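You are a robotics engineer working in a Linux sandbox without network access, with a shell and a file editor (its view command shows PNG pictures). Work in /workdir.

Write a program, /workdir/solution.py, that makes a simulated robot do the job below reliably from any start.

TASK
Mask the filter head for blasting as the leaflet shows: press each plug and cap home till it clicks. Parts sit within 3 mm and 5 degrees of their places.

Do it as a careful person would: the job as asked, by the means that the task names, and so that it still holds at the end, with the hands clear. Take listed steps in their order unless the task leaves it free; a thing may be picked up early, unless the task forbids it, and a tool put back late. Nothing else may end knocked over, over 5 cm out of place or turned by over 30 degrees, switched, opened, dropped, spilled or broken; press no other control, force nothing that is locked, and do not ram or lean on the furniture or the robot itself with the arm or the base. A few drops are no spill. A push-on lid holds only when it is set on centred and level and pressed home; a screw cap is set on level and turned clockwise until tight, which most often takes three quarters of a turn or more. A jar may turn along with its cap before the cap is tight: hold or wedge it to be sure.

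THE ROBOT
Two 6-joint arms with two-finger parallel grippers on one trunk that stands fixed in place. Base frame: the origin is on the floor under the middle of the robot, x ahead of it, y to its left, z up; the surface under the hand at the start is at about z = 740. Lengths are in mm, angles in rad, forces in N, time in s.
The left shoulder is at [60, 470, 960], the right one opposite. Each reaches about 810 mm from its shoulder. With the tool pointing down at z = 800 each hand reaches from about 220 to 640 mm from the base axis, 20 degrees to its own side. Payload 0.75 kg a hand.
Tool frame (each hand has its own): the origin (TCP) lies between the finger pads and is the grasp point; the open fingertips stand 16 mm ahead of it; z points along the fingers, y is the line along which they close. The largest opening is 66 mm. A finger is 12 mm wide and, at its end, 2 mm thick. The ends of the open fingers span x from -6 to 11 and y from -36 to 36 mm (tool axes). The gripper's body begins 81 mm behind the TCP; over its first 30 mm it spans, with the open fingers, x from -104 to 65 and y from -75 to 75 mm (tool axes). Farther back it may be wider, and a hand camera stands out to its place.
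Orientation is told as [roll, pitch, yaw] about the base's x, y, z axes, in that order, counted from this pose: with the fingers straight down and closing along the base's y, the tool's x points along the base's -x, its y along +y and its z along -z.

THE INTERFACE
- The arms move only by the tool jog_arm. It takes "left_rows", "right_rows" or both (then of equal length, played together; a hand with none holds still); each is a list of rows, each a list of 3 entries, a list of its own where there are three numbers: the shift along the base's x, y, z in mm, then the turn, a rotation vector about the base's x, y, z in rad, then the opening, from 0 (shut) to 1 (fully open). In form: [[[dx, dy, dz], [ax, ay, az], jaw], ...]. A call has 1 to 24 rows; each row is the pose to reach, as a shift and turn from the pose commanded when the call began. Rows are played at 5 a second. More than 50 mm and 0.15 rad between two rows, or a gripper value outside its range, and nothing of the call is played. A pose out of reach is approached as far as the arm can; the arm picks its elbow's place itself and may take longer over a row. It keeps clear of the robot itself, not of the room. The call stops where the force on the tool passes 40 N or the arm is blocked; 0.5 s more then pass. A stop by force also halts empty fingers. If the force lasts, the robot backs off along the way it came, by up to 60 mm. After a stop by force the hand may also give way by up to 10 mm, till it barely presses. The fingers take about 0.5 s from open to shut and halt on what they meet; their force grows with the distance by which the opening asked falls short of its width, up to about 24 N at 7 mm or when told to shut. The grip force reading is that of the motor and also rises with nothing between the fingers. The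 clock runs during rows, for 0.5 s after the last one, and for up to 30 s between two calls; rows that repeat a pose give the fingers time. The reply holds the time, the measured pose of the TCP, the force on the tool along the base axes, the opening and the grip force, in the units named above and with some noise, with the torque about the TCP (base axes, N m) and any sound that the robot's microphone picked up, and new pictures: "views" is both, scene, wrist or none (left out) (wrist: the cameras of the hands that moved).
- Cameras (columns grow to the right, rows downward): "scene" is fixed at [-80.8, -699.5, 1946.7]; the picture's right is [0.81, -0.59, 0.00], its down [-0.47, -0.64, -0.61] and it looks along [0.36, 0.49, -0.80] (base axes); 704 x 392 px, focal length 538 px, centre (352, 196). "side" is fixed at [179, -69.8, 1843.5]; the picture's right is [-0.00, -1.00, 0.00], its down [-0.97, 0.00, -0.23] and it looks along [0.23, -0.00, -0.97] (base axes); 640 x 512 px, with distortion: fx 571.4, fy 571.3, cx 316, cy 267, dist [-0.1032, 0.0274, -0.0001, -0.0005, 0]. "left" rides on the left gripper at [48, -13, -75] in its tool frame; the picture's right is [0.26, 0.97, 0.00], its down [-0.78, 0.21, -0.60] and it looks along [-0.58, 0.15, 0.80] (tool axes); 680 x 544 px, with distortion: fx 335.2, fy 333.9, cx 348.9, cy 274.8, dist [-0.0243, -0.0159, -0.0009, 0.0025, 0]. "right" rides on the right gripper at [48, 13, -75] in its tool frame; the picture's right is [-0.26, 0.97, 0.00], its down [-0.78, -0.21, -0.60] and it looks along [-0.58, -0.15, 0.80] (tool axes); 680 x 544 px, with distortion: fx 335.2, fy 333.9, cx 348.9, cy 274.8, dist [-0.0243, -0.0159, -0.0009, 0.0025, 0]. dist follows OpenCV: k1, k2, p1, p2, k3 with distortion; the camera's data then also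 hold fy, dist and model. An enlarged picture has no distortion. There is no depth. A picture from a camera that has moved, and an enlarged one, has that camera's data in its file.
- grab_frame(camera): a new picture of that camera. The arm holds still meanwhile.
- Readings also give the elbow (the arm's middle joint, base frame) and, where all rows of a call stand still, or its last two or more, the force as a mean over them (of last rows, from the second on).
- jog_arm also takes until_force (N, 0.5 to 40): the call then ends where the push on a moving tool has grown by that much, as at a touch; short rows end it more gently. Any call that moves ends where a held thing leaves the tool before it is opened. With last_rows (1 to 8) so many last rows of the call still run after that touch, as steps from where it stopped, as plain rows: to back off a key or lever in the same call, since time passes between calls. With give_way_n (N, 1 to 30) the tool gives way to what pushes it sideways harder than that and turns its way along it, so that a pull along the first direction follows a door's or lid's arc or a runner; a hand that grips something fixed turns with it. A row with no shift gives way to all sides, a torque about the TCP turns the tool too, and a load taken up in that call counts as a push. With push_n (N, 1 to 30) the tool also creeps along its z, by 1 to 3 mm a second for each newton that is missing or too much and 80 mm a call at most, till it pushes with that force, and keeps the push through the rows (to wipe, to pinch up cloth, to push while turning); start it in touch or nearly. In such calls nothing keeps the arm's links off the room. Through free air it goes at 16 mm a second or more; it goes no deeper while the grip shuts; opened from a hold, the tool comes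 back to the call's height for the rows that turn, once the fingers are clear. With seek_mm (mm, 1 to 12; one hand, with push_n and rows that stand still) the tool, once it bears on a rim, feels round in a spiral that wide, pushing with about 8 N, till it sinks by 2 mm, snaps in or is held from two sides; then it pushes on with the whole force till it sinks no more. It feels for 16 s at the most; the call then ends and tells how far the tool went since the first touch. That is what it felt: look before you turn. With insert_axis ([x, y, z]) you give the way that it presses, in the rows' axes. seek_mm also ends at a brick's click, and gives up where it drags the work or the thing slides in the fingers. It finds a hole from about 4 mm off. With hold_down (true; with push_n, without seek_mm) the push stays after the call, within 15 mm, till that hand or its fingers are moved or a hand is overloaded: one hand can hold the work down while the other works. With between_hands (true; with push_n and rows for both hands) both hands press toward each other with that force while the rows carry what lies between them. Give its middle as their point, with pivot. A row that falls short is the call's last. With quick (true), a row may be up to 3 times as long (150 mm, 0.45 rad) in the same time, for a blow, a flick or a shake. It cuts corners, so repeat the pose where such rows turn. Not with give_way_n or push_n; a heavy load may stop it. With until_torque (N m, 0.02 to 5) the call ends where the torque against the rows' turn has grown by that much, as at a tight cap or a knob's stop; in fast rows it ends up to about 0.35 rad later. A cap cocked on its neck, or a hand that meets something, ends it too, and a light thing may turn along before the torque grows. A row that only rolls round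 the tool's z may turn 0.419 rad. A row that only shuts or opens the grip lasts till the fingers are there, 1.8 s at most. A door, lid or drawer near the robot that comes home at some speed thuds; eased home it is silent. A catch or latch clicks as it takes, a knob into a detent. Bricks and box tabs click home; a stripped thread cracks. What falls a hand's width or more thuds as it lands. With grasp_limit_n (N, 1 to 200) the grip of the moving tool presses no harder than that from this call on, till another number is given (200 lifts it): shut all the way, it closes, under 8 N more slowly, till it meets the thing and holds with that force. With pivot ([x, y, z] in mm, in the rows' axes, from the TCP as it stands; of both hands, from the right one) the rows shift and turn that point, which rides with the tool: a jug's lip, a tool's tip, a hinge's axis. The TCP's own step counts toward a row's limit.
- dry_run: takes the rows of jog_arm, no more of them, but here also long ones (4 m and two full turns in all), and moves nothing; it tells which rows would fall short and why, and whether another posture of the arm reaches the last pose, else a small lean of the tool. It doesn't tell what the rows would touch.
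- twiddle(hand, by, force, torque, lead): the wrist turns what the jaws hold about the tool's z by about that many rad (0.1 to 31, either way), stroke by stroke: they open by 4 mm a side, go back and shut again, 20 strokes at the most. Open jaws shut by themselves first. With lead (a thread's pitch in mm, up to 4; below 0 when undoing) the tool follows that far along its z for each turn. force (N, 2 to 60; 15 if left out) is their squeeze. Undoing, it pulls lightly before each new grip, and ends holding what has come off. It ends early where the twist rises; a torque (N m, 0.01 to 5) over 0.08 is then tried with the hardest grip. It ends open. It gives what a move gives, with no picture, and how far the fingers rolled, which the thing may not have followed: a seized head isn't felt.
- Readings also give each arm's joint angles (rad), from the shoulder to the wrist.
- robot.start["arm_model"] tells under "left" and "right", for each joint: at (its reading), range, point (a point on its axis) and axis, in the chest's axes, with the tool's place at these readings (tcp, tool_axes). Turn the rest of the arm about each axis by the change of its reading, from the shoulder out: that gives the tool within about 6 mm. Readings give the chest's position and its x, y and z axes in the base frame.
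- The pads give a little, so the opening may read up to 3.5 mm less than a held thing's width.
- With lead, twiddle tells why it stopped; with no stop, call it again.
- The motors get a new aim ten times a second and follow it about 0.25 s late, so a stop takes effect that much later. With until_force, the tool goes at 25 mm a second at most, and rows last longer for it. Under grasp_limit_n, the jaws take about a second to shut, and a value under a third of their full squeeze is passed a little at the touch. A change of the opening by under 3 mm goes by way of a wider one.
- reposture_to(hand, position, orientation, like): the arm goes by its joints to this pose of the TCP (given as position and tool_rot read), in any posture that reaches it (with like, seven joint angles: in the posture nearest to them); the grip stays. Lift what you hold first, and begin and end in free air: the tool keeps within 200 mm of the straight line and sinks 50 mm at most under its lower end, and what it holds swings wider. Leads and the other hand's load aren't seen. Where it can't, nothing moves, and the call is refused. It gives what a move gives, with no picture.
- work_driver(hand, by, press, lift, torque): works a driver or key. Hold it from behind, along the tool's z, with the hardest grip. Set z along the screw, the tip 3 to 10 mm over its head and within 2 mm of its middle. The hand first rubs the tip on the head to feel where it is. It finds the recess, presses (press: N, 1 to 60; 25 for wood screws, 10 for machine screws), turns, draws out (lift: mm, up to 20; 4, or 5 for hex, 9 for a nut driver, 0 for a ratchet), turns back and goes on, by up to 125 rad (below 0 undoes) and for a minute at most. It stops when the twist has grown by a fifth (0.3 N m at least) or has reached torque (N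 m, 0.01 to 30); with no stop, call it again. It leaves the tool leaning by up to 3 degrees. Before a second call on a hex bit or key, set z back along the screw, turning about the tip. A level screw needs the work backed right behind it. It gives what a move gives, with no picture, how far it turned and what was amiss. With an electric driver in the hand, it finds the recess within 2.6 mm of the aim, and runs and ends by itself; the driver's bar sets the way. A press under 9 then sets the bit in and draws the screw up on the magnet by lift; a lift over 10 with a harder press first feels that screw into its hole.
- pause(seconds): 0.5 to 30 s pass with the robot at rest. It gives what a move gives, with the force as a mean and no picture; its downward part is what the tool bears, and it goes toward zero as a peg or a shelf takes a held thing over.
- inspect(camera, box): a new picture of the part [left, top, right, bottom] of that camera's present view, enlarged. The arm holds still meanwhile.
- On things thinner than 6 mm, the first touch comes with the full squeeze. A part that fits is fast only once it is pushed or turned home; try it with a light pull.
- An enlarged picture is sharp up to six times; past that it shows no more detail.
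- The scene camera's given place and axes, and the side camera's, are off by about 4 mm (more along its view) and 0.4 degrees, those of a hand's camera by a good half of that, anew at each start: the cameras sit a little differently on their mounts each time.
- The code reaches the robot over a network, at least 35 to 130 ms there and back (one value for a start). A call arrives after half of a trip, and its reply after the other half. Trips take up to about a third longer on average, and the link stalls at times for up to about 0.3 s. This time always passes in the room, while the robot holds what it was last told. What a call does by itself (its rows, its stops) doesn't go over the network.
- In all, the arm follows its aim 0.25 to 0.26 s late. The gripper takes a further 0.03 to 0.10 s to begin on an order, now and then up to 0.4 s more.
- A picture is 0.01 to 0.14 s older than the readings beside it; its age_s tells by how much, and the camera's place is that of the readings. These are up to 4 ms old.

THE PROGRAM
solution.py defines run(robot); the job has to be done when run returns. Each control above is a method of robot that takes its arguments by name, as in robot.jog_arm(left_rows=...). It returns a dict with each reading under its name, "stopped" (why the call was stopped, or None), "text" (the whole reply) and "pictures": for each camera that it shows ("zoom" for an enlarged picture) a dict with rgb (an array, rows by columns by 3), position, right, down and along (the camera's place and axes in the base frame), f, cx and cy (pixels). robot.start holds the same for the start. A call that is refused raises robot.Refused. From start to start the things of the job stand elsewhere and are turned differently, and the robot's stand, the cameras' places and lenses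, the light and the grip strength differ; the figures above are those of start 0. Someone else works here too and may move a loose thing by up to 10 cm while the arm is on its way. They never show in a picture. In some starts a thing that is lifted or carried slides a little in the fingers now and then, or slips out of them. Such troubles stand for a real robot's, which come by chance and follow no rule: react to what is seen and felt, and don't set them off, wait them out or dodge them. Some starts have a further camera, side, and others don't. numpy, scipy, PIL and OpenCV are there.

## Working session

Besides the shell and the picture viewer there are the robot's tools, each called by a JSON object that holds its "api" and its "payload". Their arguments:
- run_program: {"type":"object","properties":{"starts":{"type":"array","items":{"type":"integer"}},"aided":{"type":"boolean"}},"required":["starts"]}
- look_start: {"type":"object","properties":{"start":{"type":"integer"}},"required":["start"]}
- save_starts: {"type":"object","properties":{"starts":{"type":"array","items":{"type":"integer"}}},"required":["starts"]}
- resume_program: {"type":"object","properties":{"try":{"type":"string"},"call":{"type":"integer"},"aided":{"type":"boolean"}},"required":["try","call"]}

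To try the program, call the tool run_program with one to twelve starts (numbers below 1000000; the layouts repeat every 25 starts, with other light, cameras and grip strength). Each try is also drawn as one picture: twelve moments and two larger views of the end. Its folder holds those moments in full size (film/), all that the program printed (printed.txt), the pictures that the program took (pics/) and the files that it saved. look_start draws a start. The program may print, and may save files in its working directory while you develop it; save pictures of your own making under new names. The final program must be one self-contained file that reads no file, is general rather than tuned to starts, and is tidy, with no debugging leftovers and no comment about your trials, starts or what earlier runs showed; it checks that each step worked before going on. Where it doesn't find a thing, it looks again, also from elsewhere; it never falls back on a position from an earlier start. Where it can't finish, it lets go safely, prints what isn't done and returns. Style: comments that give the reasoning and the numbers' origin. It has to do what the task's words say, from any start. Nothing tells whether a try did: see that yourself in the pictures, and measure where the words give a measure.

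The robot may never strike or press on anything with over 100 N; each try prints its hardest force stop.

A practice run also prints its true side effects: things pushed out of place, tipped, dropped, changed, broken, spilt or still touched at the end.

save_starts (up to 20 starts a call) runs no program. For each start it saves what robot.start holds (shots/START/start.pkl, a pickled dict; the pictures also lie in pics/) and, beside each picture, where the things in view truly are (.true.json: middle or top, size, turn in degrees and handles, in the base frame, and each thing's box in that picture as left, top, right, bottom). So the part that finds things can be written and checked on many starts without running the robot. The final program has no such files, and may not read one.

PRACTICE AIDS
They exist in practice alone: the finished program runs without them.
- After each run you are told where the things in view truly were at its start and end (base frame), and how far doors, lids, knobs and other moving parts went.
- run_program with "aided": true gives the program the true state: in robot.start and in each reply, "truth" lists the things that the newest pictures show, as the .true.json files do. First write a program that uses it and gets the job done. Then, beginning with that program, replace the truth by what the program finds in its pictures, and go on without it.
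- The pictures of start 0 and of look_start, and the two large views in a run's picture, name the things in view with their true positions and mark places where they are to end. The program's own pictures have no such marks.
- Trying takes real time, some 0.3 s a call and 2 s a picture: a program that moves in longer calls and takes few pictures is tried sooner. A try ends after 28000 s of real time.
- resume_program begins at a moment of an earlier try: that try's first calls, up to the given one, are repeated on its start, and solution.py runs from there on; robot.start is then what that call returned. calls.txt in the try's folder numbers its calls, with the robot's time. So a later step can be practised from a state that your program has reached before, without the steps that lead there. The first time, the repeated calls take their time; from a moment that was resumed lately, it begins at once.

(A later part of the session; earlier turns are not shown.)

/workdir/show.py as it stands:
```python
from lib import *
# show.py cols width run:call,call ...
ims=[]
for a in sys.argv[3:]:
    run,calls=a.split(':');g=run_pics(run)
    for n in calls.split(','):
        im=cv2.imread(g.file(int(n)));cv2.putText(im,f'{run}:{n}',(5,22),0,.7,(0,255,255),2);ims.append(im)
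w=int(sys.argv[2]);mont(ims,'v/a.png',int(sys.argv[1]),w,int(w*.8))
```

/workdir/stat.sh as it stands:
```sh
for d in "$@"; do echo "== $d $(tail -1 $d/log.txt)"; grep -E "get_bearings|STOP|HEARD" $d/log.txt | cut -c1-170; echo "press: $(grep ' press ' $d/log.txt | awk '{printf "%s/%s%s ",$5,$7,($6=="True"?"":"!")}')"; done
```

{"api": "run_program", "payload": {"starts": [2,9,10,11,15,17,18,20,27,31,41,44]}}

```text
start 2: the program ran to its end; ended at 684 s after 420 calls; force stops 0; side effects: none; picture: runs/023_start2/film.png
truly, at the start (base frame, mm): filter head middle [571.0, -8.0, 761.0], turned -88.0 degrees; yellow spigot cap middle [482.0, -187.0, 750.0], turned 28.0 degrees; blue masking plug middle [504.0, 449.0, 756.0], turned 77.0 degrees; blue masking plug middle [313.0, 308.0, 756.0], turned 173.0 degrees; green masking plug middle [668.0, 397.0, 756.0], turned -34.0 degrees; green masking plug middle [416.0, 150.0, 756.0], turned 81.0 degrees; green masking plug middle [396.0, 33.0, 756.0], turned -140.0 degrees; orange masking plug middle [557.0, 434.0, 756.0], turned 167.0 degrees; orange masking plug middle [654.0, 152.0, 756.0], turned 5.0 degrees; red stud cap middle [576.0, -248.0, 752.0], turned -89.0 degrees; red stud cap middle [451.0, -55.0, 752.0], turned -40.0 degrees; red stud cap middle [636.0, -326.0, 752.0], turned 168.0 degrees; red stud cap middle [708.0, -214.0, 752.0], turned 0.0 degrees; plug block middle [536.0, 282.0, 749.0], turned -90.0 degrees
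truly, at the end (base frame, mm): filter head middle [547.0, 44.0, 761.0], turned -88.0 degrees; yellow spigot cap middle [547.0, 44.0, 777.0], turned 120.0 degrees; blue masking plug middle [549.0, -30.0, 781.0], turned -31.0 degrees; blue masking plug middle [544.0, 118.0, 781.0], turned 156.0 degrees; green masking plug middle [605.0, 45.0, 781.0], turned -102.0 degrees; green masking plug middle [599.0, 93.0, 781.0], turned 62.0 degrees; green masking plug middle [602.0, -3.0, 781.0], turned -104.0 degrees; orange masking plug middle [491.0, 72.0, 781.0], turned 130.0 degrees; orange masking plug middle [493.0, 12.0, 781.0], turned -7.0 degrees; red stud cap middle [492.0, -60.0, 777.0], turned -68.0 degrees; red stud cap middle [602.0, 147.0, 777.0], turned -17.0 degrees; red stud cap middle [486.0, 144.0, 777.0], turned -124.0 degrees; red stud cap middle [608.0, -57.0, 777.0], turned 33.0 degrees; plug block middle [536.0, 282.0, 749.0], turned -90.0 degrees
All plugs and caps are home.

start 9: the program ran to its end; ended at 634 s after 392 calls; force stops 0; side effects: none; picture: runs/023_start9/film.png
truly, at the start (base frame, mm): filter head middle [530.0, -36.0, 761.0], turned -83.0 degrees; yellow spigot cap middle [433.0, -426.0, 750.0], turned 55.0 degrees; blue masking plug middle [559.0, 396.0, 756.0], turned -31.0 degrees; blue masking plug middle [661.0, 275.0, 756.0], turned -89.0 degrees; green masking plug middle [479.0, 428.0, 756.0], turned -87.0 degrees; green masking plug middle [697.0, 163.0, 756.0], turned -75.0 degrees; green masking plug middle [345.0, -40.0, 756.0], turned -170.0 degrees; orange masking plug middle [370.0, 56.0, 756.0], turned 12.0 degrees; orange masking plug middle [601.0, 214.0, 756.0], turned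 -100.0 degrees; red stud cap middle [516.0, -328.0, 752.0], turned -99.0 degrees; red stud cap middle [562.0, -204.0, 752.0], turned 138.0 degrees; red stud cap middle [497.0, -206.0, 752.0], turned -93.0 degrees; red stud cap middle [396.0, -303.0, 752.0], turned 105.0 degrees; plug block middle [486.0, 231.0, 749.0], turned -90.0 degrees; leaflet middle [742.0, -156.0, 873.0], turned -89.0 degrees
truly, at the end (base frame, mm): filter head middle [529.0, -36.0, 761.0], turned -83.0 degrees; yellow spigot cap middle [529.0, -36.0, 777.0], turned 134.0 degrees; blue masking plug middle [538.0, -109.0, 781.0], turned 16.0 degrees; blue masking plug middle [521.0, 38.0, 781.0], turned -111.0 degrees; green masking plug middle [578.0, 18.0, 781.0], turned -51.0 degrees; green masking plug middle [587.0, -29.0, 781.0], turned -112.0 degrees; green masking plug middle [589.0, -77.0, 781.0], turned 142.0 degrees; orange masking plug middle [471.0, -13.0, 781.0], turned 20.0 degrees; orange masking plug middle [478.0, -72.0, 781.0], turned -116.0 degrees; red stud cap middle [484.0, -144.0, 777.0], turned -81.0 degrees; red stud cap middle [460.0, 59.0, 777.0], turned 173.0 degrees; red stud cap middle [599.0, -131.0, 777.0], turned -89.0 degrees; red stud cap middle [575.0, 72.0, 777.0], turned -177.0 degrees; plug block middle [486.0, 231.0, 749.0], turned -90.0 degrees
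After 11 parts: the red stud cap isn't where it was seen
All plugs and caps are home.

start 10: the program ran to its end; ended at 589 s after 367 calls; force stops 0; side effects: none; picture: runs/023_start10/film.png
truly, at the start (base frame, mm): filter head middle [499.0, 53.0, 761.0], turned -27.0 degrees; yellow spigot cap middle [579.0, -143.0, 750.0], turned 149.0 degrees; blue masking plug middle [666.0, 290.0, 756.0], turned -149.0 degrees; blue masking plug middle [378.0, 355.0, 756.0], turned -147.0 degrees; green masking plug middle [699.0, 350.0, 756.0], turned -80.0 degrees; green masking plug middle [589.0, 443.0, 756.0], turned 79.0 degrees; green masking plug middle [292.0, 410.0, 756.0], turned -74.0 degrees; orange masking plug middle [354.0, 206.0, 756.0], turned -3.0 degrees; orange masking plug middle [628.0, 392.0, 756.0], turned -91.0 degrees; red stud cap middle [612.0, -303.0, 752.0], turned -50.0 degrees; red stud cap middle [379.0, -200.0, 752.0], turned 109.0 degrees; red stud cap middle [516.0, -230.0, 752.0], turned -140.0 degrees; red stud cap middle [326.0, -207.0, 752.0], turned -166.0 degrees; plug block middle [486.0, 331.0, 749.0], turned -90.0 degrees
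truly, at the end (base frame, mm): filter head middle [498.0, 53.0, 761.0], turned -27.0 degrees; yellow spigot cap middle [498.0, 53.0, 777.0], turned 178.0 degrees; blue masking plug middle [564.0, 20.0, 781.0], turned -169.0 degrees; blue masking plug middle [432.0, 86.0, 781.0], turned -178.0 degrees; green masking plug middle [566.0, 80.0, 781.0], turned -115.0 degrees; green masking plug middle [525.0, 105.0, 781.0], turned 42.0 degrees; green masking plug middle [480.0, 123.0, 781.0], turned -102.0 degrees; orange masking plug middle [447.0, 18.0, 781.0], turned -31.0 degrees; orange masking plug middle [500.0, -10.0, 781.0], turned -133.0 degrees; red stud cap middle [433.0, 151.0, 777.0], turned 62.0 degrees; red stud cap middle [381.0, 47.0, 777.0], turned 122.0 degrees; red stud cap middle [563.0, -45.0, 777.0], turned -102.0 degrees; red stud cap middle [616.0, 59.0, 777.0], turned -120.0 degrees; plug block middle [486.0, 331.0, 749.0], turned -90.0 degrees
All plugs and caps are home.

start 11: the program ran to its end; ended at 572 s after 365 calls; force stops 0; side effects: none; picture: runs/023_start11/film.png
truly, at the start (base frame, mm): filter head middle [422.0, -150.0, 761.0], turned 16.0 degrees; yellow spigot cap middle [621.0, -571.0, 750.0], turned -120.0 degrees; blue masking plug middle [634.0, 191.0, 756.0], turned -70.0 degrees; blue masking plug middle [422.0, 297.0, 756.0], turned 45.0 degrees; green masking plug middle [346.0, 203.0, 756.0], turned 75.0 degrees; green masking plug middle [607.0, 92.0, 756.0], turned 56.0 degrees; green masking plug middle [393.0, 125.0, 756.0], turned 172.0 degrees; orange masking plug middle [349.0, 90.0, 756.0], turned -115.0 degrees; orange masking plug middle [580.0, -308.0, 756.0],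 turned 31.0 degrees; red stud cap middle [624.0, -211.0, 752.0], turned 33.0 degrees; red stud cap middle [505.0, -354.0, 752.0], turned -61.0 degrees; red stud cap middle [478.0, -291.0, 752.0], turned 104.0 degrees; red stud cap middle [311.0, -392.0, 752.0], turned -159.0 degrees; plug block middle [486.0, 131.0, 749.0], turned -90.0 degrees; leaflet middle [755.0, -208.0, 873.0], turned -90.0 degrees
truly, at the end (base frame, mm): filter head middle [422.0, -149.0, 761.0], turned 16.0 degrees; yellow spigot cap middle [422.0, -149.0, 777.0], turned -70.0 degrees; blue masking plug middle [493.0, -128.0, 781.0], turned -141.0 degrees; blue masking plug middle [351.0, -170.0, 781.0], turned -89.0 degrees; green masking plug middle [405.0, -94.0, 781.0], turned 13.0 degrees; green masking plug middle [453.0, -84.0, 781.0], turned 38.0 degrees; green masking plug middle [360.0, -111.0, 781.0], turned 129.0 degrees; orange masking plug middle [466.0, -194.0, 781.0], turned -136.0 degrees; orange masking plug middle [409.0, -211.0, 781.0], turned 44.0 degrees; red stud cap middle [503.0, -65.0, 777.0], turned 50.0 degrees; red stud cap middle [308.0, -123.0, 777.0], turned -10.0 degrees; red stud cap middle [536.0, -176.0, 777.0], turned 114.0 degrees; red stud cap middle [340.0, -234.0, 777.0], turned -110.0 degrees
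All plugs and caps are home.

start 15: the program ran to its end; ended at 619 s after 387 calls; force stops 0; side effects: none; picture: runs/023_start15/film.png
truly, at the start (base frame, mm): filter head middle [424.0, 66.0, 761.0], turned 9.0 degrees; yellow spigot cap middle [589.0, -353.0, 750.0], turned -41.0 degrees; blue masking plug middle [464.0, 568.0, 756.0], turned -26.0 degrees; blue masking plug middle [592.0, 155.0, 756.0], turned -1.0 degrees; green masking plug middle [450.0, 194.0, 756.0], turned 70.0 degrees; green masking plug middle [325.0, 346.0, 756.0], turned -96.0 degrees; green masking plug middle [609.0, 214.0, 756.0], turned 98.0 degrees; orange masking plug middle [562.0, 219.0, 756.0], turned -176.0 degrees; orange masking plug middle [381.0, 454.0, 756.0], turned 1.0 degrees; red stud cap middle [601.0, 76.0, 752.0], turned -8.0 degrees; red stud cap middle [490.0, -236.0, 752.0], turned -153.0 degrees; red stud cap middle [441.0, -303.0, 752.0], turned 84.0 degrees; red stud cap middle [508.0, -116.0, 752.0], turned 38.0 degrees; plug block middle [536.0, 381.0, 749.0], turned -90.0 degrees; leaflet middle [789.0, 200.0, 873.0], turned -86.0 degrees
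truly, at the end (base frame, mm): filter head middle [423.0, 66.0, 761.0], turned 9.0 degrees; yellow spigot cap middle [423.0, 66.0, 777.0], turned -6.0 degrees; blue masking plug middle [350.0, 54.0, 781.0], turned -92.0 degrees; blue masking plug middle [496.0, 78.0, 781.0], turned -12.0 degrees; green masking plug middle [462.0, 127.0, 781.0], turned 80.0 degrees; green masking plug middle [368.0, 112.0, 781.0], turned -129.0 degrees; green masking plug middle [414.0, 123.0, 781.0], turned 77.0 degrees; orange masking plug middle [462.0, 16.0, 781.0], turned -162.0 degrees; orange masking plug middle [402.0, 7.0, 781.0], turned -34.0 degrees; red stud cap middle [515.0, 139.0, 777.0], turned 16.0 degrees; red stud cap middle [314.0, 107.0, 777.0], turned -116.0 degrees; red stud cap middle [332.0, -7.0, 777.0], turned 120.0 degrees; red stud cap middle [533.0, 25.0, 777.0], turned 8.0 degrees; plug block middle [536.0, 381.0, 749.0], turned -90.0 degrees
All plugs and caps are home.

start 17: the program ran to its end; ended at 552 s after 359 calls; force stops 0; side effects: none; picture: runs/023_start17/film.png
truly, at the start (base frame, mm): filter head middle [397.0, -32.0, 761.0], turned -56.0 degrees; yellow spigot cap middle [565.0, -225.0, 750.0], turned -126.0 degrees; blue masking plug middle [605.0, 320.0, 756.0], turned -157.0 degrees; blue masking plug middle [604.0, 152.0, 756.0], turned -10.0 degrees; green masking plug middle [566.0, 1.0, 756.0], turned 143.0 degrees; green masking plug middle [279.0, 156.0, 756.0], turned -129.0 degrees; green masking plug middle [376.0, 369.0, 756.0], turned -13.0 degrees; orange masking plug middle [347.0, 223.0, 756.0], turned 76.0 degrees; orange masking plug middle [585.0, 262.0, 756.0], turned -57.0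 degrees; red stud cap middle [447.0, -458.0, 752.0], turned -160.0 degrees; red stud cap middle [467.0, -315.0, 752.0], turned -22.0 degrees; red stud cap middle [405.0, -244.0, 752.0], turned -30.0 degrees; red stud cap middle [631.0, -106.0, 752.0], turned -129.0 degrees; plug block middle [486.0, 231.0, 749.0], turned -90.0 degrees
truly, at the end (base frame, mm): filter head middle [397.0, -32.0, 761.0], turned -56.0 degrees; yellow spigot cap middle [397.0, -32.0, 777.0], turned -99.0 degrees; blue masking plug middle [356.0, 29.0, 781.0], turned 157.0 degrees; blue masking plug middle [439.0, -93.0, 781.0], turned -42.0 degrees; green masking plug middle [469.0, -41.0, 781.0], turned 132.0 degrees; green masking plug middle [415.0, 38.0, 781.0], turned -134.0 degrees; green masking plug middle [445.0, 1.0, 781.0], turned -28.0 degrees; orange masking plug middle [335.0, -38.0, 781.0], turned 23.0 degrees; orange masking plug middle [369.0, -88.0, 781.0], turned -92.0 degrees; red stud cap middle [292.0, 20.0, 777.0], turned -75.0 degrees; red stud cap middle [502.0, -84.0, 777.0], turned -1.0 degrees; red stud cap middle [406.0, -149.0, 777.0], turned -24.0 degrees; red stud cap middle [388.0, 85.0, 777.0], turned -123.0 degrees; plug block middle [486.0, 231.0, 749.0], turned -90.0 degrees
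All plugs and caps are home.

start 18: the program ran to its end; ended at 591 s after 359 calls; force stops 0; side effects: none; picture: runs/023_start18/film.png
truly, at the start (base frame, mm): filter head middle [423.0, 74.0, 761.0], turned -14.0 degrees; yellow spigot cap middle [559.0, -345.0, 750.0], turned 142.0 degrees; blue masking plug middle [626.0, 307.0, 756.0], turned -46.0 degrees; blue masking plug middle [336.0, 353.0, 756.0], turned 24.0 degrees; green masking plug middle [615.0, 387.0, 756.0], turned -125.0 degrees; green masking plug middle [597.0, 161.0, 756.0], turned -93.0 degrees; green masking plug middle [453.0, 239.0, 756.0], turned 26.0 degrees; orange masking plug middle [370.0, 565.0, 756.0], turned 160.0 degrees; orange masking plug middle [283.0, 390.0, 756.0], turned -172.0 degrees; red stud cap middle [321.0, -238.0, 752.0], turned -145.0 degrees; red stud cap middle [367.0, -150.0, 752.0], turned -129.0 degrees; red stud cap middle [417.0, -131.0, 752.0], turned -156.0 degrees; red stud cap middle [465.0, -105.0, 752.0], turned -176.0 degrees; plug block middle [486.0, 382.0, 749.0], turned -90.0 degrees
truly, at the end (base frame, mm): filter head middle [423.0, 74.0, 761.0], turned -14.0 degrees; yellow spigot cap middle [423.0, 74.0, 777.0], turned -147.0 degrees; blue masking plug middle [495.0, 56.0, 781.0], turned -67.0 degrees; blue masking plug middle [351.0, 92.0, 781.0], turned -11.0 degrees; green masking plug middle [389.0, 138.0, 781.0], turned -164.0 degrees; green masking plug middle [437.0, 130.0, 781.0], turned -109.0 degrees; green masking plug middle [482.0, 115.0, 781.0], turned 5.0 degrees; orange masking plug middle [439.0, 13.0, 781.0], turned 88.0 degrees; orange masking plug middle [380.0, 28.0, 781.0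], turned 147.0 degrees; red stud cap middle [310.0, 42.0, 777.0], turned -129.0 degrees; red stud cap middle [536.0, 105.0, 777.0], turned -165.0 degrees; red stud cap middle [508.0, -7.0, 777.0], turned -142.0 degrees; red stud cap middle [338.0, 155.0, 777.0], turned -87.0 degrees; plug block middle [486.0, 382.0, 749.0], turned -90.0 degrees
All plugs and caps are home.

start 20: the program ran to its end; ended at 667 s after 390 calls; force stops 0; side effects: none; picture: runs/023_start20/film.png
truly, at the start (base frame, mm): filter head middle [548.0, 67.0, 761.0], turned -94.0 degrees; yellow spigot cap middle [539.0, -217.0, 750.0], turned 1.0 degrees; blue masking plug middle [412.0, 187.0, 756.0], turned -11.0 degrees; blue masking plug middle [295.0, 330.0, 756.0], turned -53.0 degrees; green masking plug middle [267.0, 191.0, 756.0], turned 19.0 degrees; green masking plug middle [412.0, 124.0, 756.0], turned -106.0 degrees; green masking plug middle [357.0, 236.0, 756.0], turned 107.0 degrees; orange masking plug middle [409.0, 75.0, 756.0], turned 9.0 degrees; orange masking plug middle [392.0, 10.0, 756.0], turned 149.0 degrees; red stud cap middle [377.0, -271.0, 752.0], turned -85.0 degrees; red stud cap middle [516.0, -303.0, 752.0], turned -145.0 degrees; red stud cap middle [631.0, -383.0, 752.0], turned 8.0 degrees; red stud cap middle [447.0, -96.0, 752.0], turned -179.0 degrees; plug block middle [486.0, 331.0, 749.0], turned -90.0 degrees; leaflet middle [761.0, 8.0, 873.0], turned -94.0 degrees
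truly, at the end (base frame, mm): filter head middle [548.0, 67.0, 761.0], turned -94.0 degrees; yellow spigot cap middle [548.0, 67.0, 777.0], turned 96.0 degrees; blue masking plug middle [543.0, -7.0, 781.0], turned 27.0 degrees; blue masking plug middle [554.0, 141.0, 781.0], turned -39.0 degrees; green masking plug middle [605.0, 111.0, 781.0], turned 89.0 degrees; green masking plug middle [598.0, 15.0, 781.0], turned -143.0 degrees; green masking plug middle [606.0, 63.0, 781.0], turned 46.0 degrees; orange masking plug middle [495.0, 101.0, 781.0], turned 19.0 degrees; orange masking plug middle [491.0, 41.0, 781.0], turned 165.0 degrees; red stud cap middle [498.0, 173.0, 777.0], turned -23.0 degrees; red stud cap middle [483.0, -30.0, 777.0], turned -116.0 degrees; red stud cap middle [598.0, -39.0, 777.0], turned 75.0 degrees; red stud cap middle [613.0, 165.0, 777.0], turned 179.0 degrees; plug block middle [486.0, 331.0, 749.0], turned -90.0 degrees
All plugs and caps are home.

start 27: the program ran to its end; ended at 779 s after 439 calls; force stops 0; side effects: none; picture: runs/023_start27/film.png
truly, at the start (base frame, mm): filter head middle [571.0, -8.0, 761.0], turned -88.0 degrees; yellow spigot cap middle [482.0, -188.0, 750.0], turned 28.0 degrees; blue masking plug middle [504.0, 448.0, 756.0], turned 77.0 degrees; blue masking plug middle [314.0, 307.0, 756.0], turned 173.0 degrees; green masking plug middle [668.0, 396.0, 756.0], turned -34.0 degrees; green masking plug middle [416.0, 150.0, 756.0], turned 81.0 degrees; green masking plug middle [396.0, 33.0, 756.0], turned -140.0 degrees; orange masking plug middle [557.0, 434.0, 756.0], turned 167.0 degrees; orange masking plug middle [654.0, 151.0, 756.0], turned 5.0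 degrees; red stud cap middle [576.0, -249.0, 752.0], turned -89.0 degrees; red stud cap middle [451.0, -55.0, 752.0], turned -40.0 degrees; red stud cap middle [636.0, -326.0, 752.0], turned 168.0 degrees; red stud cap middle [707.0, -214.0, 752.0], turned 0.0 degrees
truly, at the end (base frame, mm): filter head middle [570.0, -8.0, 761.0], turned -88.0 degrees; yellow spigot cap middle [570.0, -8.0, 777.0], turned 107.0 degrees; blue masking plug middle [573.0, -82.0, 781.0], turned -4.0 degrees; blue masking plug middle [568.0, 66.0, 781.0], turned -140.0 degrees; green masking plug middle [623.0, 41.0, 781.0], turned -101.0 degrees; green masking plug middle [628.0, -7.0, 781.0], turned -16.0 degrees; green masking plug middle [626.0, -55.0, 781.0], turned -159.0 degrees; orange masking plug middle [515.0, 20.0, 781.0], turned 141.0 degrees; orange masking plug middle [516.0, -40.0, 781.0], turned -19.0 degrees; red stud cap middle [515.0, -112.0, 777.0], turned -69.0 degrees; red stud cap middle [625.0, 95.0, 777.0], turned -26.0 degrees; red stud cap middle [631.0, -109.0, 777.0], turned -144.0 degrees; red stud cap middle [509.0, 92.0, 777.0], turned 38.0 degrees; plug block middle [536.0, 281.0, 749.0], turned -90.0 degrees
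After 3 parts: there is no way to take the green plug to its seat
After 3 parts: the green plug has moved
All plugs and caps are home.

start 31: the program ran to its end; ended at 2550 s after 1057 calls; force stops 0; side effects: none; picture: runs/023_start31/film.png
truly, at the start (base frame, mm): filter head middle [573.0, -7.0, 761.0], turned -80.0 degrees; yellow spigot cap middle [410.0, -79.0, 750.0], turned 41.0 degrees; blue masking plug middle [363.0, 345.0, 756.0], turned 118.0 degrees; blue masking plug middle [616.0, 293.0, 756.0], turned 15.0 degrees; green masking plug middle [674.0, 206.0, 756.0], turned 11.0 degrees; green masking plug middle [398.0, 330.0, 751.0], turned 110.0 degrees; green masking plug middle [332.0, 61.0, 756.0], turned 124.0 degrees; orange masking plug middle [395.0, -11.0, 756.0], turned -71.0 degrees; orange masking plug middle [404.0, 436.0, 756.0], turned 92.0 degrees; red stud cap middle [334.0, -239.0, 752.0], turned 128.0 degrees; red stud cap middle [559.0, -179.0, 752.0], turned -156.0 degrees; red stud cap middle [499.0, -274.0, 752.0], turned -37.0 degrees; red stud cap middle [609.0, -254.0, 752.0], turned 71.0 degrees; plug block middle [515.0, 272.0, 749.0], turned -92.0 degrees
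truly, at the end (base frame, mm): filter head middle [572.0, -8.0, 761.0], turned -80.0 degrees; yellow spigot cap middle [572.0, -8.0, 777.0], turned 73.0 degrees; blue masking plug middle [363.0, 345.0, 756.0], turned 118.0 degrees; blue masking plug middle [584.0, -81.0, 781.0], turned -37.0 degrees; green masking plug middle [674.0, 206.0, 756.0], turned 11.0 degrees; green masking plug middle [398.0, 330.0, 751.0], turned 110.0 degrees; green masking plug middle [633.0, -46.0, 781.0], turned 34.0 degrees; orange masking plug middle [389.0, -2.0, 749.0], turned -101.0 degrees; orange masking plug middle [404.0, 436.0, 756.0], turned 92.0 degrees; red stud cap middle [334.0, -239.0, 752.0], turned 128.0 degrees; red stud cap middle [559.0, -179.0, 752.0], turned -156.0 degrees; red stud cap middle [499.0, -274.0, 752.0], turned -37.0 degrees; red stud cap middle [609.0, -254.0, 752.0], turned 71.0 degrees; plug block middle [515.0, 272.0, 749.0], turned -92.0 degrees
: something is in the hand's way
After 3 parts: something is in the hand's way
After 3 parts: something is in the hand's way
After 3 parts: something is in the hand's way
After 3 parts: something is in the hand's way
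After 3 parts: something is in the hand's way
After 3 parts: something is in the hand's way
After 3 parts: something is in the hand's way
After 3 parts: something is in the hand's way
After 3 parts: something is in the hand's way
After 3 parts: something is in the hand's way
After 3 parts: something is in the hand's way
After 3 parts: something is in the hand's way
After 3 parts: something is in the hand's way
After 3 parts: something is in the hand's way
After 3 parts: something is in the hand's way
After 3 parts: something is in the hand's way
After 3 parts: something is in the hand's way
After 3 parts: something is in the hand's way
After 3 parts: something is in the hand's way
After 3 parts: something is in the hand's way
After 3 parts: something is in the hand's way
After 3 parts: something is in the hand's way
After 3 parts: something is in the hand's way
After 3 parts: something is in the hand's way
After 3 parts: something is in the hand's way
After 3 parts: something is in the hand's way
After 3 parts: something is in the hand's way
After 3 parts: something is in the hand's way
After 3 parts: something is in the hand's way
After 3 parts: something is in the hand's way
After 3 parts: something is in the hand's way
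After 3 parts: something is in the hand's way
After 3 parts: something is in the hand's way
After 3 parts: something is in the hand's way
After 3 parts: something is in the hand's way
After 3 parts: something is in the hand's way
After 3 parts: something is in the hand's way
After 3 parts: something is in the hand's way
After 3 parts: something is in the hand's way
After 3 parts: something is in the hand's way
After 3 parts: something is in the hand's way
After 3 parts: something is in the hand's way
After 3 parts: something is in the hand's way
After 3 parts: something is in the hand's way
After 3 parts: something is in the hand's way
After 3 parts: something is in the hand's way
After 3 parts: something is in the hand's way
After 3 parts: something is in the hand's way
After 3 parts: something is in the hand's way
After 3 parts: something is in the hand's way
After 3 parts: something is in the hand's way
After 3 parts: something is in the hand's way
Not done: 1 x blue plug, 2 x green plug, 2 x orange plug, 4 x red stud cap

start 41: the program ran to its end; ended at 606 s after 378 calls; force stops 0; side effects: none; picture: runs/023_start41/film.png
truly, at the start (base frame, mm): filter head middle [396.0, 172.0, 761.0], turned 5.0 degrees; yellow spigot cap middle [644.0, -134.0, 750.0], turned -27.0 degrees; blue masking plug middle [647.0, 257.0, 756.0], turned -129.0 degrees; blue masking plug middle [403.0, 341.0, 756.0], turned 144.0 degrees; green masking plug middle [544.0, 579.0, 751.0], turned -174.0 degrees; green masking plug middle [678.0, 489.0, 756.0], turned 56.0 degrees; green masking plug middle [425.0, 402.0, 756.0], turned -71.0 degrees; orange masking plug middle [633.0, 442.0, 756.0], turned -26.0 degrees; orange masking plug middle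 [652.0, 317.0, 756.0], turned 174.0 degrees; red stud cap middle [430.0, 38.0, 752.0], turned 178.0 degrees; red stud cap middle [662.0, 61.0, 752.0], turned 179.0 degrees; red stud cap middle [676.0, 157.0, 752.0], turned 27.0 degrees; red stud cap middle [500.0, -108.0, 752.0], turned 58.0 degrees; plug block middle [536.0, 431.0, 749.0], turned -90.0 degrees
truly, at the end (base frame, mm): filter head middle [396.0, 172.0, 761.0], turned 5.0 degrees; yellow spigot cap middle [396.0, 172.0, 777.0], turned 32.0 degrees; blue masking plug middle [470.0, 178.0, 781.0], turned -150.0 degrees; blue masking plug middle [322.0, 166.0, 781.0], turned 99.0 degrees; green masking plug middle [439.0, 230.0, 781.0], turned 12.0 degrees; green masking plug middle [344.0, 222.0, 781.0], turned 10.0 degrees; green masking plug middle [391.0, 230.0, 781.0], turned -81.0 degrees; orange masking plug middle [371.0, 115.0, 781.0], turned -77.0 degrees; orange masking plug middle [430.0, 120.0, 781.0], turned 142.0 degrees; red stud cap middle [289.0, 221.0, 777.0], turned -170.0 degrees; red stud cap middle [493.0, 239.0, 777.0], turned 84.0 degrees; red stud cap middle [502.0, 123.0, 777.0], turned 75.0 degrees; red stud cap middle [299.0, 106.0, 777.0], turned 84.0 degrees; plug block middle [536.0, 431.0, 749.0], turned -90.0 degrees
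All plugs and caps are home.

start 44: the program ran to its end; ended at 722 s after 419 calls; force stops 0; side effects: none; picture: runs/023_start44/film.png
truly, at the start (base frame, mm): filter head middle [418.0, -3.0, 761.0], turned 59.0 degrees; yellow spigot cap middle [482.0, -287.0, 750.0], turned 47.0 degrees; blue masking plug middle [331.0, 211.0, 756.0], turned -94.0 degrees; blue masking plug middle [424.0, 177.0, 755.0], turned -78.0 degrees; green masking plug middle [653.0, 258.0, 756.0], turned -6.0 degrees; green masking plug middle [376.0, 273.0, 756.0], turned 113.0 degrees; green masking plug middle [394.0, 198.0, 756.0], turned 111.0 degrees; orange masking plug middle [591.0, 20.0, 756.0], turned 51.0 degrees; orange masking plug middle [423.0, 482.0, 756.0], turned -155.0 degrees; red stud cap middle [581.0, -169.0, 752.0], turned 14.0 degrees; red stud cap middle [486.0, -404.0, 752.0], turned 45.0 degrees; red stud cap middle [623.0, -87.0, 752.0], turned -13.0 degrees; red stud cap middle [594.0, -330.0, 752.0], turned 7.0 degrees; plug block middle [536.0, 282.0, 749.0], turned -90.0 degrees
truly, at the end (base frame, mm): filter head middle [418.0, -3.0, 761.0], turned 59.0 degrees; yellow spigot cap middle [418.0, -3.0, 777.0], turned 69.0 degrees; blue masking plug middle [456.0, 61.0, 781.0], turned -125.0 degrees; blue masking plug middle [381.0, -67.0, 781.0], turned -169.0 degrees; green masking plug middle [396.0, 66.0, 781.0], turned -49.0 degrees; green masking plug middle [368.0, 26.0, 781.0], turned 134.0 degrees; green masking plug middle [347.0, -17.0, 781.0], turned 97.0 degrees; orange masking plug middle [450.0, -57.0, 781.0], turned 30.0 degrees; orange masking plug middle [481.0, -5.0, 781.0], turned 119.0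 degrees; red stud cap middle [420.0, 114.0, 777.0], turned 35.0 degrees; red stud cap middle [416.0, -120.0, 777.0], turned 84.0 degrees; red stud cap middle [520.0, 55.0, 777.0], turned 27.0 degrees; red stud cap middle [316.0, -61.0, 777.0], turned 46.0 degrees; plug block middle [536.0, 282.0, 749.0], turned -90.0 degrees
All plugs and caps are home.
```

```bash
cd /workdir; awk '$1<=135' runs/023_start31/log.txt | cut -c1-200 | grep -v "^[0-9]*   survey"; bash stat.sh runs/023_*
```

```text
2 > advance yellow spigot cap
8   find_head = True Fit<582.0 -2.2 754.3 t0.6> 1023 0.90
8   route = Move 1.3 left <419.9 -70.1 764.4 t140.0> q[-0.9 1. 1.2 -0.7 0.5 1.1] -> (0, 0) <581.8 -2.3 766.0 t0.0>
10   see_head = True Fit<561.5 -5.4 727.3 t2.2> 809 0.88
13   see_head = True Fit<581.2 -6.4 743.5 t0.7> 951 0.92
13   get_bearings = None left [ 1.4 -0.2 0.1 -2.4 -0.7 1.2] True <579.8 -4.3 740.1 t0.0>
16   follow_part = Fit<418.5 -78.0 739.4 t1.2> 149 0.91
16   route = Move 0.9 left <417.4 -72.0 764.4 t140.0> q[-0.9 1. 1.2 -0.7 0.5 1.1] -> (0, 0) <579.8 -4.3 766.1 t0.0>
16 > pick y<418.2 -77.0 740.0 t0.0> <417.4 -72.0 764.4 t140.0>
18   alight = [-0.6 0.4 -2.5]
19   follow_part = Fit<418.3 -76.5 740.1 t0.3> 150 0.91
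20   alight = [ 0.9 -0. 0.8]
22   lower = None [-2.8 0.7 -0.8]
23   grip 0.0 46.0 [-0. 0. -0.2]
25   follow_part = Fit<417.0 -78.9 816.5 t0.8> 111 0.91
25   see_load = None <9.7 0.3 21.9 t140.1> 46.0
25 > fit (0 0)
27   see_head = True Fit<580.2 -3.2 740.0 t0.2> 398 0.88
29   alight = [-2.2 0.1 -4. ]
30   see_head = True Fit<579.4 -2.9 740.2 t0.2> 275 0.80
30   follow_part = Fit<576.9 -3.0 782.3 t0.8> 109 0.89
31   alight = [-0.6 -0. -4.6]
32   alight = [ 1.4 -0.5 3.3]
33   alight = [-0.1 0.4 0.9]
43   press = None 25.1 True 14
44   grip 60.0 60.0 [ 0.5 -0.1 0.1]
46   see_head = True Fit<578.8 -2.9 739.8 t0.1> 478 0.87
46   follow_part = Fit<579.6 -3.6 765.5 t0.4> 134 0.82
46   follow_part = Fit<579.6 -3.6 765.5 t0.4> 132 0.81
46 > advance blue plug
46   route = Move 0.1 left <621.8 297.8 778.4 t155.0> q[-0.3 0.8 1.4 -0. 0.5 0.1] -> (-74, 0) <566.0 69.8 765.0 t0.1>
48   follow_part = Fit<620.7 297.0 738.6 t0.4> 104 0.86
48   route = Move 0.0 left <617.7 297.9 778.4 t155.0> q[-0.3 0.8 1.4 -0.1 0.5 0.1] -> (-74, 0) <566.0 69.8 765.0 t0.1>
48 > pick b<619.5 297.2 740.0 t0.0> <617.7 297.9 778.4 t155.0>
50   alight = [-1.1 -1.1 -0.3]
51   follow_part = Fit<619.6 297.4 739.7 t1.6> 109 0.85
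52   alight = [-0. -0.9 -0.2]
54   lower = None [-0. -0.9 0.1]
55   grip 0.0 20.4 [-0. -1.1 0.1]
57   follow_part = Fit<620.0 294.3 813.1 t1.7> 84 0.88
57   see_load = None <13.7 0.2 35.6 t158.2> 20.4
57 > fit (-74 0)
59   see_head = True Fit<579.2 -3.4 740.4 t0.1> 369 0.93
61   alight = [-3. -2. -1.6]
62   see_head = True Fit<578.9 -2.8 740.2 t0.1> 323 0.88
62   follow_part = Fit<562.1 68.0 778.5 t1.7> 84 0.88
63   alight = [ 0.7 -0.8 -1.3]
64   alight = [3.2 2.2 1.3]
65   alight = [-1.8 -0.5 -0.6]
66   alight = [-0.7 1.2 -1.4]
67   alight = [-0.4 0.8 -0.6]
71   alight = [1.1 0.2 0.6]
72   see_head = True Fit<578.8 -3.2 740.0 t0.1> 329 0.87
72   follow_part = Fit<570.7 67.0 775.3 t4.8> 61 0.64
73   follow_part = Fit<572.3 65.6 777.1 t14.8> 86 0.87
73   see_load = None <8.0 0.0 42.3 t173.1> 20.4
74 PRINT After 1 parts: something is in the hand's way
74 > recover
76   follow_part = Fit<546.6 85.6 800.0 t0.4> 81 0.81
76   see_load = None <8.3 0.1 44.2 t172.8> 20.4
76 > set_down
78 PRINT After 1 parts: something is in the hand's way
79   follow_part = Fit<290.6 -28.2 739.3 t1.0> 87 0.88
79   see_load = None <8.3 0.2 44.1 t172.7> 20.4
79 > set_down
81 PRINT After 1 parts: something is in the hand's way
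82   follow_part = Fit<410.9 61.5 739.1 t1.2> 88 0.90
82   see_load = None <8.4 0.2 44.0 t172.6> 20.4
82 > set_down
84 PRINT After 1 parts: something is in the hand's way
85   grip 66.0 66.0 [0.1 0. 0.1]
93   find_head = True Fit<581.8 -2.2 754.4 t0.6> 902 0.92
93 > advance blue plug
93   route = Move 0.7 right <412.3 60.6 778.1 t150.0> q[ 1. 0.9 1.2 0.1 0.5 -0.1] -> (74, 0) <594.3 -75.2 765.0 t0.0>
96   see_head = True Fit<580.1 18.4 765.0 t6.0> 805 0.96
99   see_head = True Fit<579.1 -6.4 742.9 t1.2> 783 0.91
99   get_bearings = None right [-2. -0. -0.6 6.1 1.5 -1. ] True <572.2 -3.7 740.4 t0.4>
101   follow_part = Fit<405.3 65.4 736.1 t0.4> 109 0.87
101   route = Move 0.1 right <402.5 60.9 778.4 t155.0> q[ 1. 0.9 1.1 0.1 0.7 -0.2] -> (74, 0) <584.1 -76.6 765.8 t0.4>
101 > pick b<403.3 62.6 740.0 t0.0> <402.5 60.9 778.4 t155.0>
103   alight = [ 2.6 -2.6 0.1]
104   follow_part = Fit<403.8 63.6 737.6 t0.6> 107 0.84
105   alight = [-0.6 1.1 0.2]
106   alight = [-0.1 0.2 -1.6]
108   lower = None [-0.2 -0.9 -0.4]
109   grip 0.0 20.7 [ 0.2 -0.6 -1.1]
111   follow_part = Fit<404.1 63.2 810.9 t1.6> 82 0.90
111   see_load = None <12.3 -0.1 34.5 t157.1> 20.7
111 > fit (74 0)
113   see_head = True Fit<571.4 -3.1 741.9 t0.7> 341 0.92
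115   alight = [-0.7 -0.8 -2.8]
116   see_head = True Fit<570.1 -3.9 740.2 t0.2> 189 0.86
116   follow_part = Fit<580.7 -77.6 777.5 t1.4> 78 0.86
117   alight = [ 1.3 -0.8 0.6]
118   alight = [ 0.1 0.2 -1.3]
122   press = None 24.6 True 4
123   grip 48.0 47.5 [-0.6 -0.6 -1. ]
125   see_head = True Fit<569.5 -3.7 740.1 t0.2> 300 0.88
125   follow_part = Fit<582.0 -75.9 763.4 t0.4> 109 0.85
125   follow_part = Fit<582.3 -75.8 763.5 t0.8> 102 0.85
125 > advance blue plug
125   route = Move 0.7 left <369.7 349.2 778.5 t160.0> q[-0.2 0.3 2.3 -0.8 0.4 1.7] -> (-74, 0) <557.4 69.5 764.9 t0.1>
129   follow_part = Fit<365.4 345.8 737.9 t0.2> 94 0.91
129   route = Move 0.3 left <364.4 348.0 778.5 t160.0> q[-0.2 0.3 2.3 -0.8 0.4 1.7] -> (-74, 0) <557.4 69.5 764.9 t0.1>
129 > pick b<364.7 347.3 740.0 t0.0> <364.4 348.0 778.5 t160.0>
131 PRINT After 2 parts: something is in the hand's way
131 > recover
133   grip 66.0 65.8 [0.8 0.6 0.6]
== runs/023_start10 367 real s 731.3
14   get_bearings = None right [ 0.2 0.3 -0.3 -0.8 0.7 -3.9] True <495.4 53.4 739.8 t0.2>
51   get_bearings = None left [-0.5 0.5 -0.6 3.2 2.8 1.6] True <494.0 56.9 740.3 t0.2>
press: 25.9/8 24.4/4 24.5/6 25.2/4 24.8/4 25.0/4 24.6/4 24.9/4 25.4/6 25.4/6 24.9/8 25.6/8 29.7/8 
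== runs/023_start11 365 real s 715.7
13   get_bearings = None right [-0.5 0.3 -0.6 3.1 3.8 -0. ] True <411.0 -143.9 740.1 t0.2>
54   get_bearings = None left [-0.6 -0.2 0.7 1.1 -0.5 -4. ] True <418.4 -150.1 740.3 t0.2>
press: 25.9/10 25.2/4 25.0/4 24.8/1 24.6/4 24.3/4 24.9/4 25.0/6 24.9/8 25.8/6 25.9/6 25.5/8 
== runs/023_start15 387 real s 766.4
14   get_bearings = None right [ 0.3 0.5 -0.6 -2.9 0.4 -0.3] True <429.3 61.2 739.9 t0.2>
53   get_bearings = None left [ 0.3 0.3 -0.5 -0.9 -0.3 -0.3] True <427.5 63.1 739.9 t0.1>
press: 25.9/8 24.9/1 24.4/1 25.1/6 25.4/6 25.2/1 24.9/4 24.8/4 25.2/4 25.1/8 24.8/8 25.0/8 
== runs/023_start17 359 real s 683.4
13   get_bearings = None right [-0.3 -0. -0.2 1.4 1.3 1.3] True <393.5 -28.5 740.2 t0.1>
50   get_bearings = None left [ 0.1 0.1 0.3 0.9 1.6 -3.3] True <391.7 -29.4 740.1 t0.0>
press: 26.0/10 24.7/4 24.7/6 24.2/4 24.9/4 24.5/4 25.0/4 24.5/4 25.5/6 24.4/8 25.4/6 25.0/8 
== runs/023_start18 359 real s 710.8
14   get_bearings = None right [ 0.6 -0.3 0.9 -1.1 -3.6 2.4] True <429.3 75.9 740.0 t0.3>
52   get_bearings = None left [ 0.8 -0.3 0.2 -2.7 -1.8 -0.4] True <430.4 73.3 739.9 t0.1>
press: 25.7/10 24.9/4 24.7/4 25.2/4 24.6/4 24.9/4 24.0/4 23.6/6 24.9/8 24.8/6 25.2/8 27.4/8 25.0/8 
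== runs/023_start2 420 real s 805.6
14   get_bearings = None right [ 0.6 -0.3 0. 1.6 -3. -2. ] True <574.4 3.2 740.4 t0.4>
63   get_bearings = None left [0.8 0. 0.2 0.7 0.9 0.5] True <550.9 52.5 740.4 t0.5>
press: 25.7/8 24.7/4 24.7/6 24.8/4 24.4/4 25.5/1 24.9/6 24.6/4 25.1/8 25.8/6 26.6/6 24.9/10 25.2/6 
== runs/023_start20 390 real s 806.8
14   get_bearings = None right [ 0.9 0. -0.1 -2.7 -0. -0.2] True <550.2 65.3 740.3 t0.2>
49   get_bearings = None left [-0.4 -0.2 0.1 1.1 -0.3 1.5] True <550.2 67.2 739.7 t0.3>
press: 25.8/10 24.7/4 24.7/4 25.1/4 24.5/4 26.4/4 25.0/4 24.8/4 24.8/4 25.1/6 25.0/8 25.2/8 25.5/8 
== runs/023_start27 439 real s 865.1
14   get_bearings = None right [ 0.3 -0.5 0.5 1.6 -3.1 -2.2] True <575.2 -0.7 740.5 t0.4>
53   get_bearings = None left [ 0.6 0.3 -0.2 0.7 0.8 0.6] True <573.6 -2.4 740.3 t0.3>
press: 26.0/10 25.0/4 24.8/4 25.4/4 24.6/4 24.8/4 24.8/4 23.8/6 25.1/6 25.1/8 25.1/6 24.6/8 
== runs/023_start31 1057 real s 2206.7
13   get_bearings = None left [ 1.4 -0.2 0.1 -2.4 -0.7 1.2] True <579.8 -4.3 740.1 t0.0>
99   get_bearings = None right [-2. -0. -0.6 6.1 1.5 -1. ] True <572.2 -3.7 740.4 t0.4>
press: 25.1/14 24.6/4 25.0/6 
== runs/023_start41 378 real s 739.4
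14   get_bearings = None right [-1.2 -0. -0.2 3.2 1.7 0.6] True <392.4 174.6 739.8 t0.3>
53   get_bearings = None left [ 0.8 -0.7 0.6 -2.6 -0.6 -0.6] True <397.1 173.1 740.1 t0.2>
press: 26.3/10 24.8/6 24.4/4 24.9/4 25.2/4 25.1/4 24.2/4 24.9/4 25.5/8 25.3/6 24.9/8 24.7/8 
== runs/023_start44 419 real s 825.5
13   get_bearings = None right [-0.5 -0.1 -0.1 0.4 1.1 -0.3] True <418.3 -5.2 740.2 t0.3>
52   get_bearings = None left [ 1. -0.1 0. -3.6 -0.2 2. ] True <417.6 -7.3 740.5 t0.2>
press: 26.1/10 24.7/4 24.8/6 25.0/1 24.4/4 25.8/1 24.6/1 24.5/4 24.9/8 25.8/8 25.3/8 24.9/8 
== runs/023_start9 392 real s 762.5
14   get_bearings = None right [ 1.1 -0.3 0.6 -1.7 -0.8 -3.7] True <525.0 -33.0 739.7 t0.4>
49   get_bearings = None left [ 0.3 -0. -0.2 -0.3 2. 0.6] True <527.5 -33.3 739.9 t0.1>
press: 26.3/6 25.0/4 25.0/4 24.7/4 25.0/4 24.7/4 24.6/4 24.8/4 25.4/6 24.9/6 25.2/4 25.6/6 
```

```bash
cd /workdir && sed -n '58,84p;128,134p' runs/023_start31/calls.txt | cut -c1-260; awk '$1>135 && $1<330' runs/023_start31/log.txt | grep -E "PRINT|alight|pick|set_down|route" | cut -c1-170 | head -70; python3 show.py 3 450 023_start31:57,62,72,73,76,129
```

```text
58 104.8 s jog_arm
59 105.5 s jog_arm
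60 106.5 s jog_arm
61 108.4 s jog_arm
62 109.2 s jog_arm
63 111.3 s jog_arm
64 113.3 s jog_arm
65 115.3 s jog_arm
66 117.3 s jog_arm
67 119.3 s jog_arm
68 121.1 s jog_arm
69 122.1 s jog_arm
70 123.1 s jog_arm
71 125.1 s jog_arm
72 125.9 s jog_arm
73 126.0 s inspect
74 128.5 s jog_arm
75 129.5 s jog_arm
76 129.6 s inspect
77 133.7 s jog_arm
78 135.7 s jog_arm
79 135.7 s inspect
80 139.4 s jog_arm
81 141.4 s jog_arm
82 141.5 s inspect
83 143.8 s jog_arm
84 145.8 s jog_arm
128 239.2 s jog_arm
129 240.0 s jog_arm
130 241.8 s jog_arm
131 243.8 s jog_arm
132 244.8 s jog_arm
133 246.4 s jog_arm
134 250.7 s jog_arm
140   route = Move 1.1 left <364.4 348.0 778.5 t160.0> q[-0.2 0.3 2.3 -0.8 0.4 1.7] -> (-74, 0) <569.0 70.6 765.0 t0.0>
142   route = Move 0.6 left <364.3 347.8 778.5 t160.0> q[-0.2 0.3 2.4 -0.8 0.4 1.7] -> (-74, 0) <569.0 70.6 765.0 t0.0>
142 > pick b<364.6 347.1 740.0 t0.0> <364.3 347.8 778.5 t160.0>
144 PRINT After 2 parts: something is in the hand's way
153   route = Move 1.1 left <364.3 347.8 778.5 t160.0> q[-0.2 0.3 2.4 -0.8 0.4 1.7] -> (-74, 0) <569.0 70.7 765.0 t0.0>
155   route = Move 0.6 left <364.0 348.9 778.4 t155.0> q[-0.2 0.3 2.4 -1. 0.4 2. ] -> (-74, 0) <569.0 70.7 765.0 t0.0>
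155 > pick b<364.7 347.1 740.0 t0.0> <364.0 348.9 778.4 t155.0>
157 PRINT After 2 parts: something is in the hand's way
166   route = Move 1.1 left <364.4 347.9 778.5 t160.0> q[-0.2 0.3 2.4 -0.8 0.4 1.7] -> (-74, 0) <569.0 70.7 765.0 t0.0>
168   route = Move 0.5 left <364.3 349.0 778.4 t155.0> q[-0.1 0.3 2.4 -1. 0.5 2. ] -> (-74, 0) <569.0 70.7 765.0 t0.0>
168 > pick b<364.8 347.1 740.0 t0.0> <364.3 349.0 778.4 t155.0>
170 PRINT After 2 parts: something is in the hand's way
179   route = Move 1.1 left <364.1 346.8 778.5 t160.0> q[-0.6 0.3 2.4 0.8 0.4 -1.7] -> (-74, 0) <569.0 70.7 765.0 t0.0>
181   route = Move 0.6 left <363.3 347.1 778.4 t155.0> q[-0.6 0.3 2.4 1.1 0.4 -2. ] -> (-74, 0) <569.0 70.7 765.0 t0.0>
181 > pick b<365.1 347.8 740.0 t0.0> <363.3 347.1 778.4 t155.0>
183 PRINT After 2 parts: something is in the hand's way
192   route = Move 1.1 left <364.8 348.5 778.5 t160.0> q[-0.2 0.3 2.4 -0.8 0.4 1.7] -> (-74, 0) <569.0 70.7 765.0 t0.0>
194   route = Move 0.5 left <364.2 349.1 778.4 t155.0> q[-0.1 0.3 2.4 -1. 0.5 2. ] -> (-74, 0) <569.0 70.7 765.0 t0.0>
194 > pick b<364.7 347.3 740.0 t0.0> <364.2 349.1 778.4 t155.0>
196 PRINT After 2 parts: something is in the hand's way
205   route = Move 1.1 left <364.0 346.9 778.5 t160.0> q[-0.6 0.3 2.4 0.8 0.4 -1.7] -> (-74, 0) <569.0 70.7 765.0 t0.0>
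207   route = Move 0.6 left <363.4 347.0 778.4 t155.0> q[-0.6 0.3 2.4 1. 0.5 -2. ] -> (-74, 0) <569.0 70.7 765.0 t0.0>
207 > pick b<365.1 347.9 740.0 t0.0> <363.4 347.0 778.4 t155.0>
209 PRINT After 2 parts: something is in the hand's way
218   route = Move 1.1 left <364.4 347.5 778.5 t160.0> q[-0.6 0.3 2.3 0.8 0.4 -1.7] -> (-74, 0) <569.0 70.6 765.0 t0.0>
220   route = Move 0.6 left <363.6 347.0 778.4 t155.0> q[-0.6 0.3 2.4 1. 0.5 -2. ] -> (-74, 0) <569.0 70.6 765.0 t0.0>
220 > pick b<365.3 347.9 740.0 t0.0> <363.6 347.0 778.4 t155.0>
222 PRINT After 2 parts: something is in the hand's way
231   route = Move 1.1 left <364.6 347.5 778.5 t160.0> q[-0.6 0.3 2.3 0.8 0.4 -1.7] -> (-74, 0) <569.0 70.7 765.0 t0.0>
233   route = Move 0.6 left <363.4 347.1 778.4 t155.0> q[-0.6 0.3 2.4 1. 0.5 -2. ] -> (-74, 0) <569.0 70.7 765.0 t0.0>
233 > pick b<365.1 348.0 740.0 t0.0> <363.4 347.1 778.4 t155.0>
235 PRINT After 2 parts: something is in the hand's way
244   route = Move 1.1 left <364.4 347.6 778.5 t160.0> q[-0.6 0.3 2.3 0.8 0.4 -1.7] -> (-74, 0) <569.0 70.7 765.0 t0.0>
246   route = Move 0.6 left <363.2 347.2 778.4 t155.0> q[-0.6 0.3 2.4 1.1 0.4 -2. ] -> (-74, 0) <569.0 70.7 765.0 t0.0>
246 > pick b<364.9 347.9 740.0 t0.0> <363.2 347.2 778.4 t155.0>
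248 PRINT After 2 parts: something is in the hand's way
257   route = Move 1.1 left <364.6 348.6 778.5 t160.0> q[-0.2 0.3 2.4 -0.8 0.4 1.7] -> (-74, 0) <569.0 70.6 765.0 t0.0>
259   route = Move 0.6 left <364.3 348.7 778.4 t155.0> q[-0.1 0.3 2.4 -1. 0.5 2.1] -> (-74, 0) <569.0 70.6 765.0 t0.0>
259 > pick b<364.8 346.9 740.0 t0.0> <364.3 348.7 778.4 t155.0>
261 PRINT After 2 parts: something is in the hand's way
270   route = Move 1.1 left <364.1 346.6 778.5 t160.0> q[-0.6 0.3 2.4 0.8 0.4 -1.7] -> (-74, 0) <569.0 70.7 765.0 t0.0>
272   route = Move 0.6 left <363.5 347.2 778.4 t155.0> q[-0.6 0.3 2.4 1. 0.5 -2. ] -> (-74, 0) <569.0 70.7 765.0 t0.0>
272 > pick b<365.2 348.0 740.0 t0.0> <363.5 347.2 778.4 t155.0>
274 PRINT After 2 parts: something is in the hand's way
283   route = Move 1.2 left <676.6 211.7 777.4 t140.0> q[-0.4 1. 1.1 0.4 0.4 -0.6] -> (-48, 54) <626.7 54.3 765.0 t0.0>
285   route = Move 0.7 left <673.5 211.2 777.4 t140.0> q[-0.5 1. 1.1 0.6 0.5 -0.9] -> (-48, 54) <626.7 54.3 765.0 t0.0>
285 > pick g<678.6 210.9 740.0 t0.0> <673.5 211.2 777.4 t140.0>
287 PRINT After 2 parts: something is in the hand's way
297   route = Move 2.1 right <344.0 59.7 777.0 t135.0> q[ 0.9 1. 1.1 0.9 1. -1.8] -> (48, 54) <643.1 -40.3 765.0 t0.0>
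300   route = Move 1.6 right <333.6 57.6 777.0 t135.0> q[ 0.9 1. 1.2 0.9 1. -1.8] -> (48, 54) <643.1 -40.3 765.0 t0.0>
300 > pick g<330.4 62.7 740.0 t0.0> <333.6 57.6 777.0 t135.0>
302   alight = [-1.5 -3.9 -7. ]
304   alight = [0.7 0.6 3. ]
305   alight = [1.6 3.2 3.3]
306   alight = [ 1.1 -0.2 0.5]
315   alight = [ 1.6 -1.8 -2. ]
317   alight = [-0.6 -0.3 1.2]
327   route = Move 3.5 left <402.8 326.6 776.4 t130.0> q[-0.7 0.7 1.7 0.7 1.3 -2.6] -> (0, 58) <626.7 5.3 765.0 t0.2>
```

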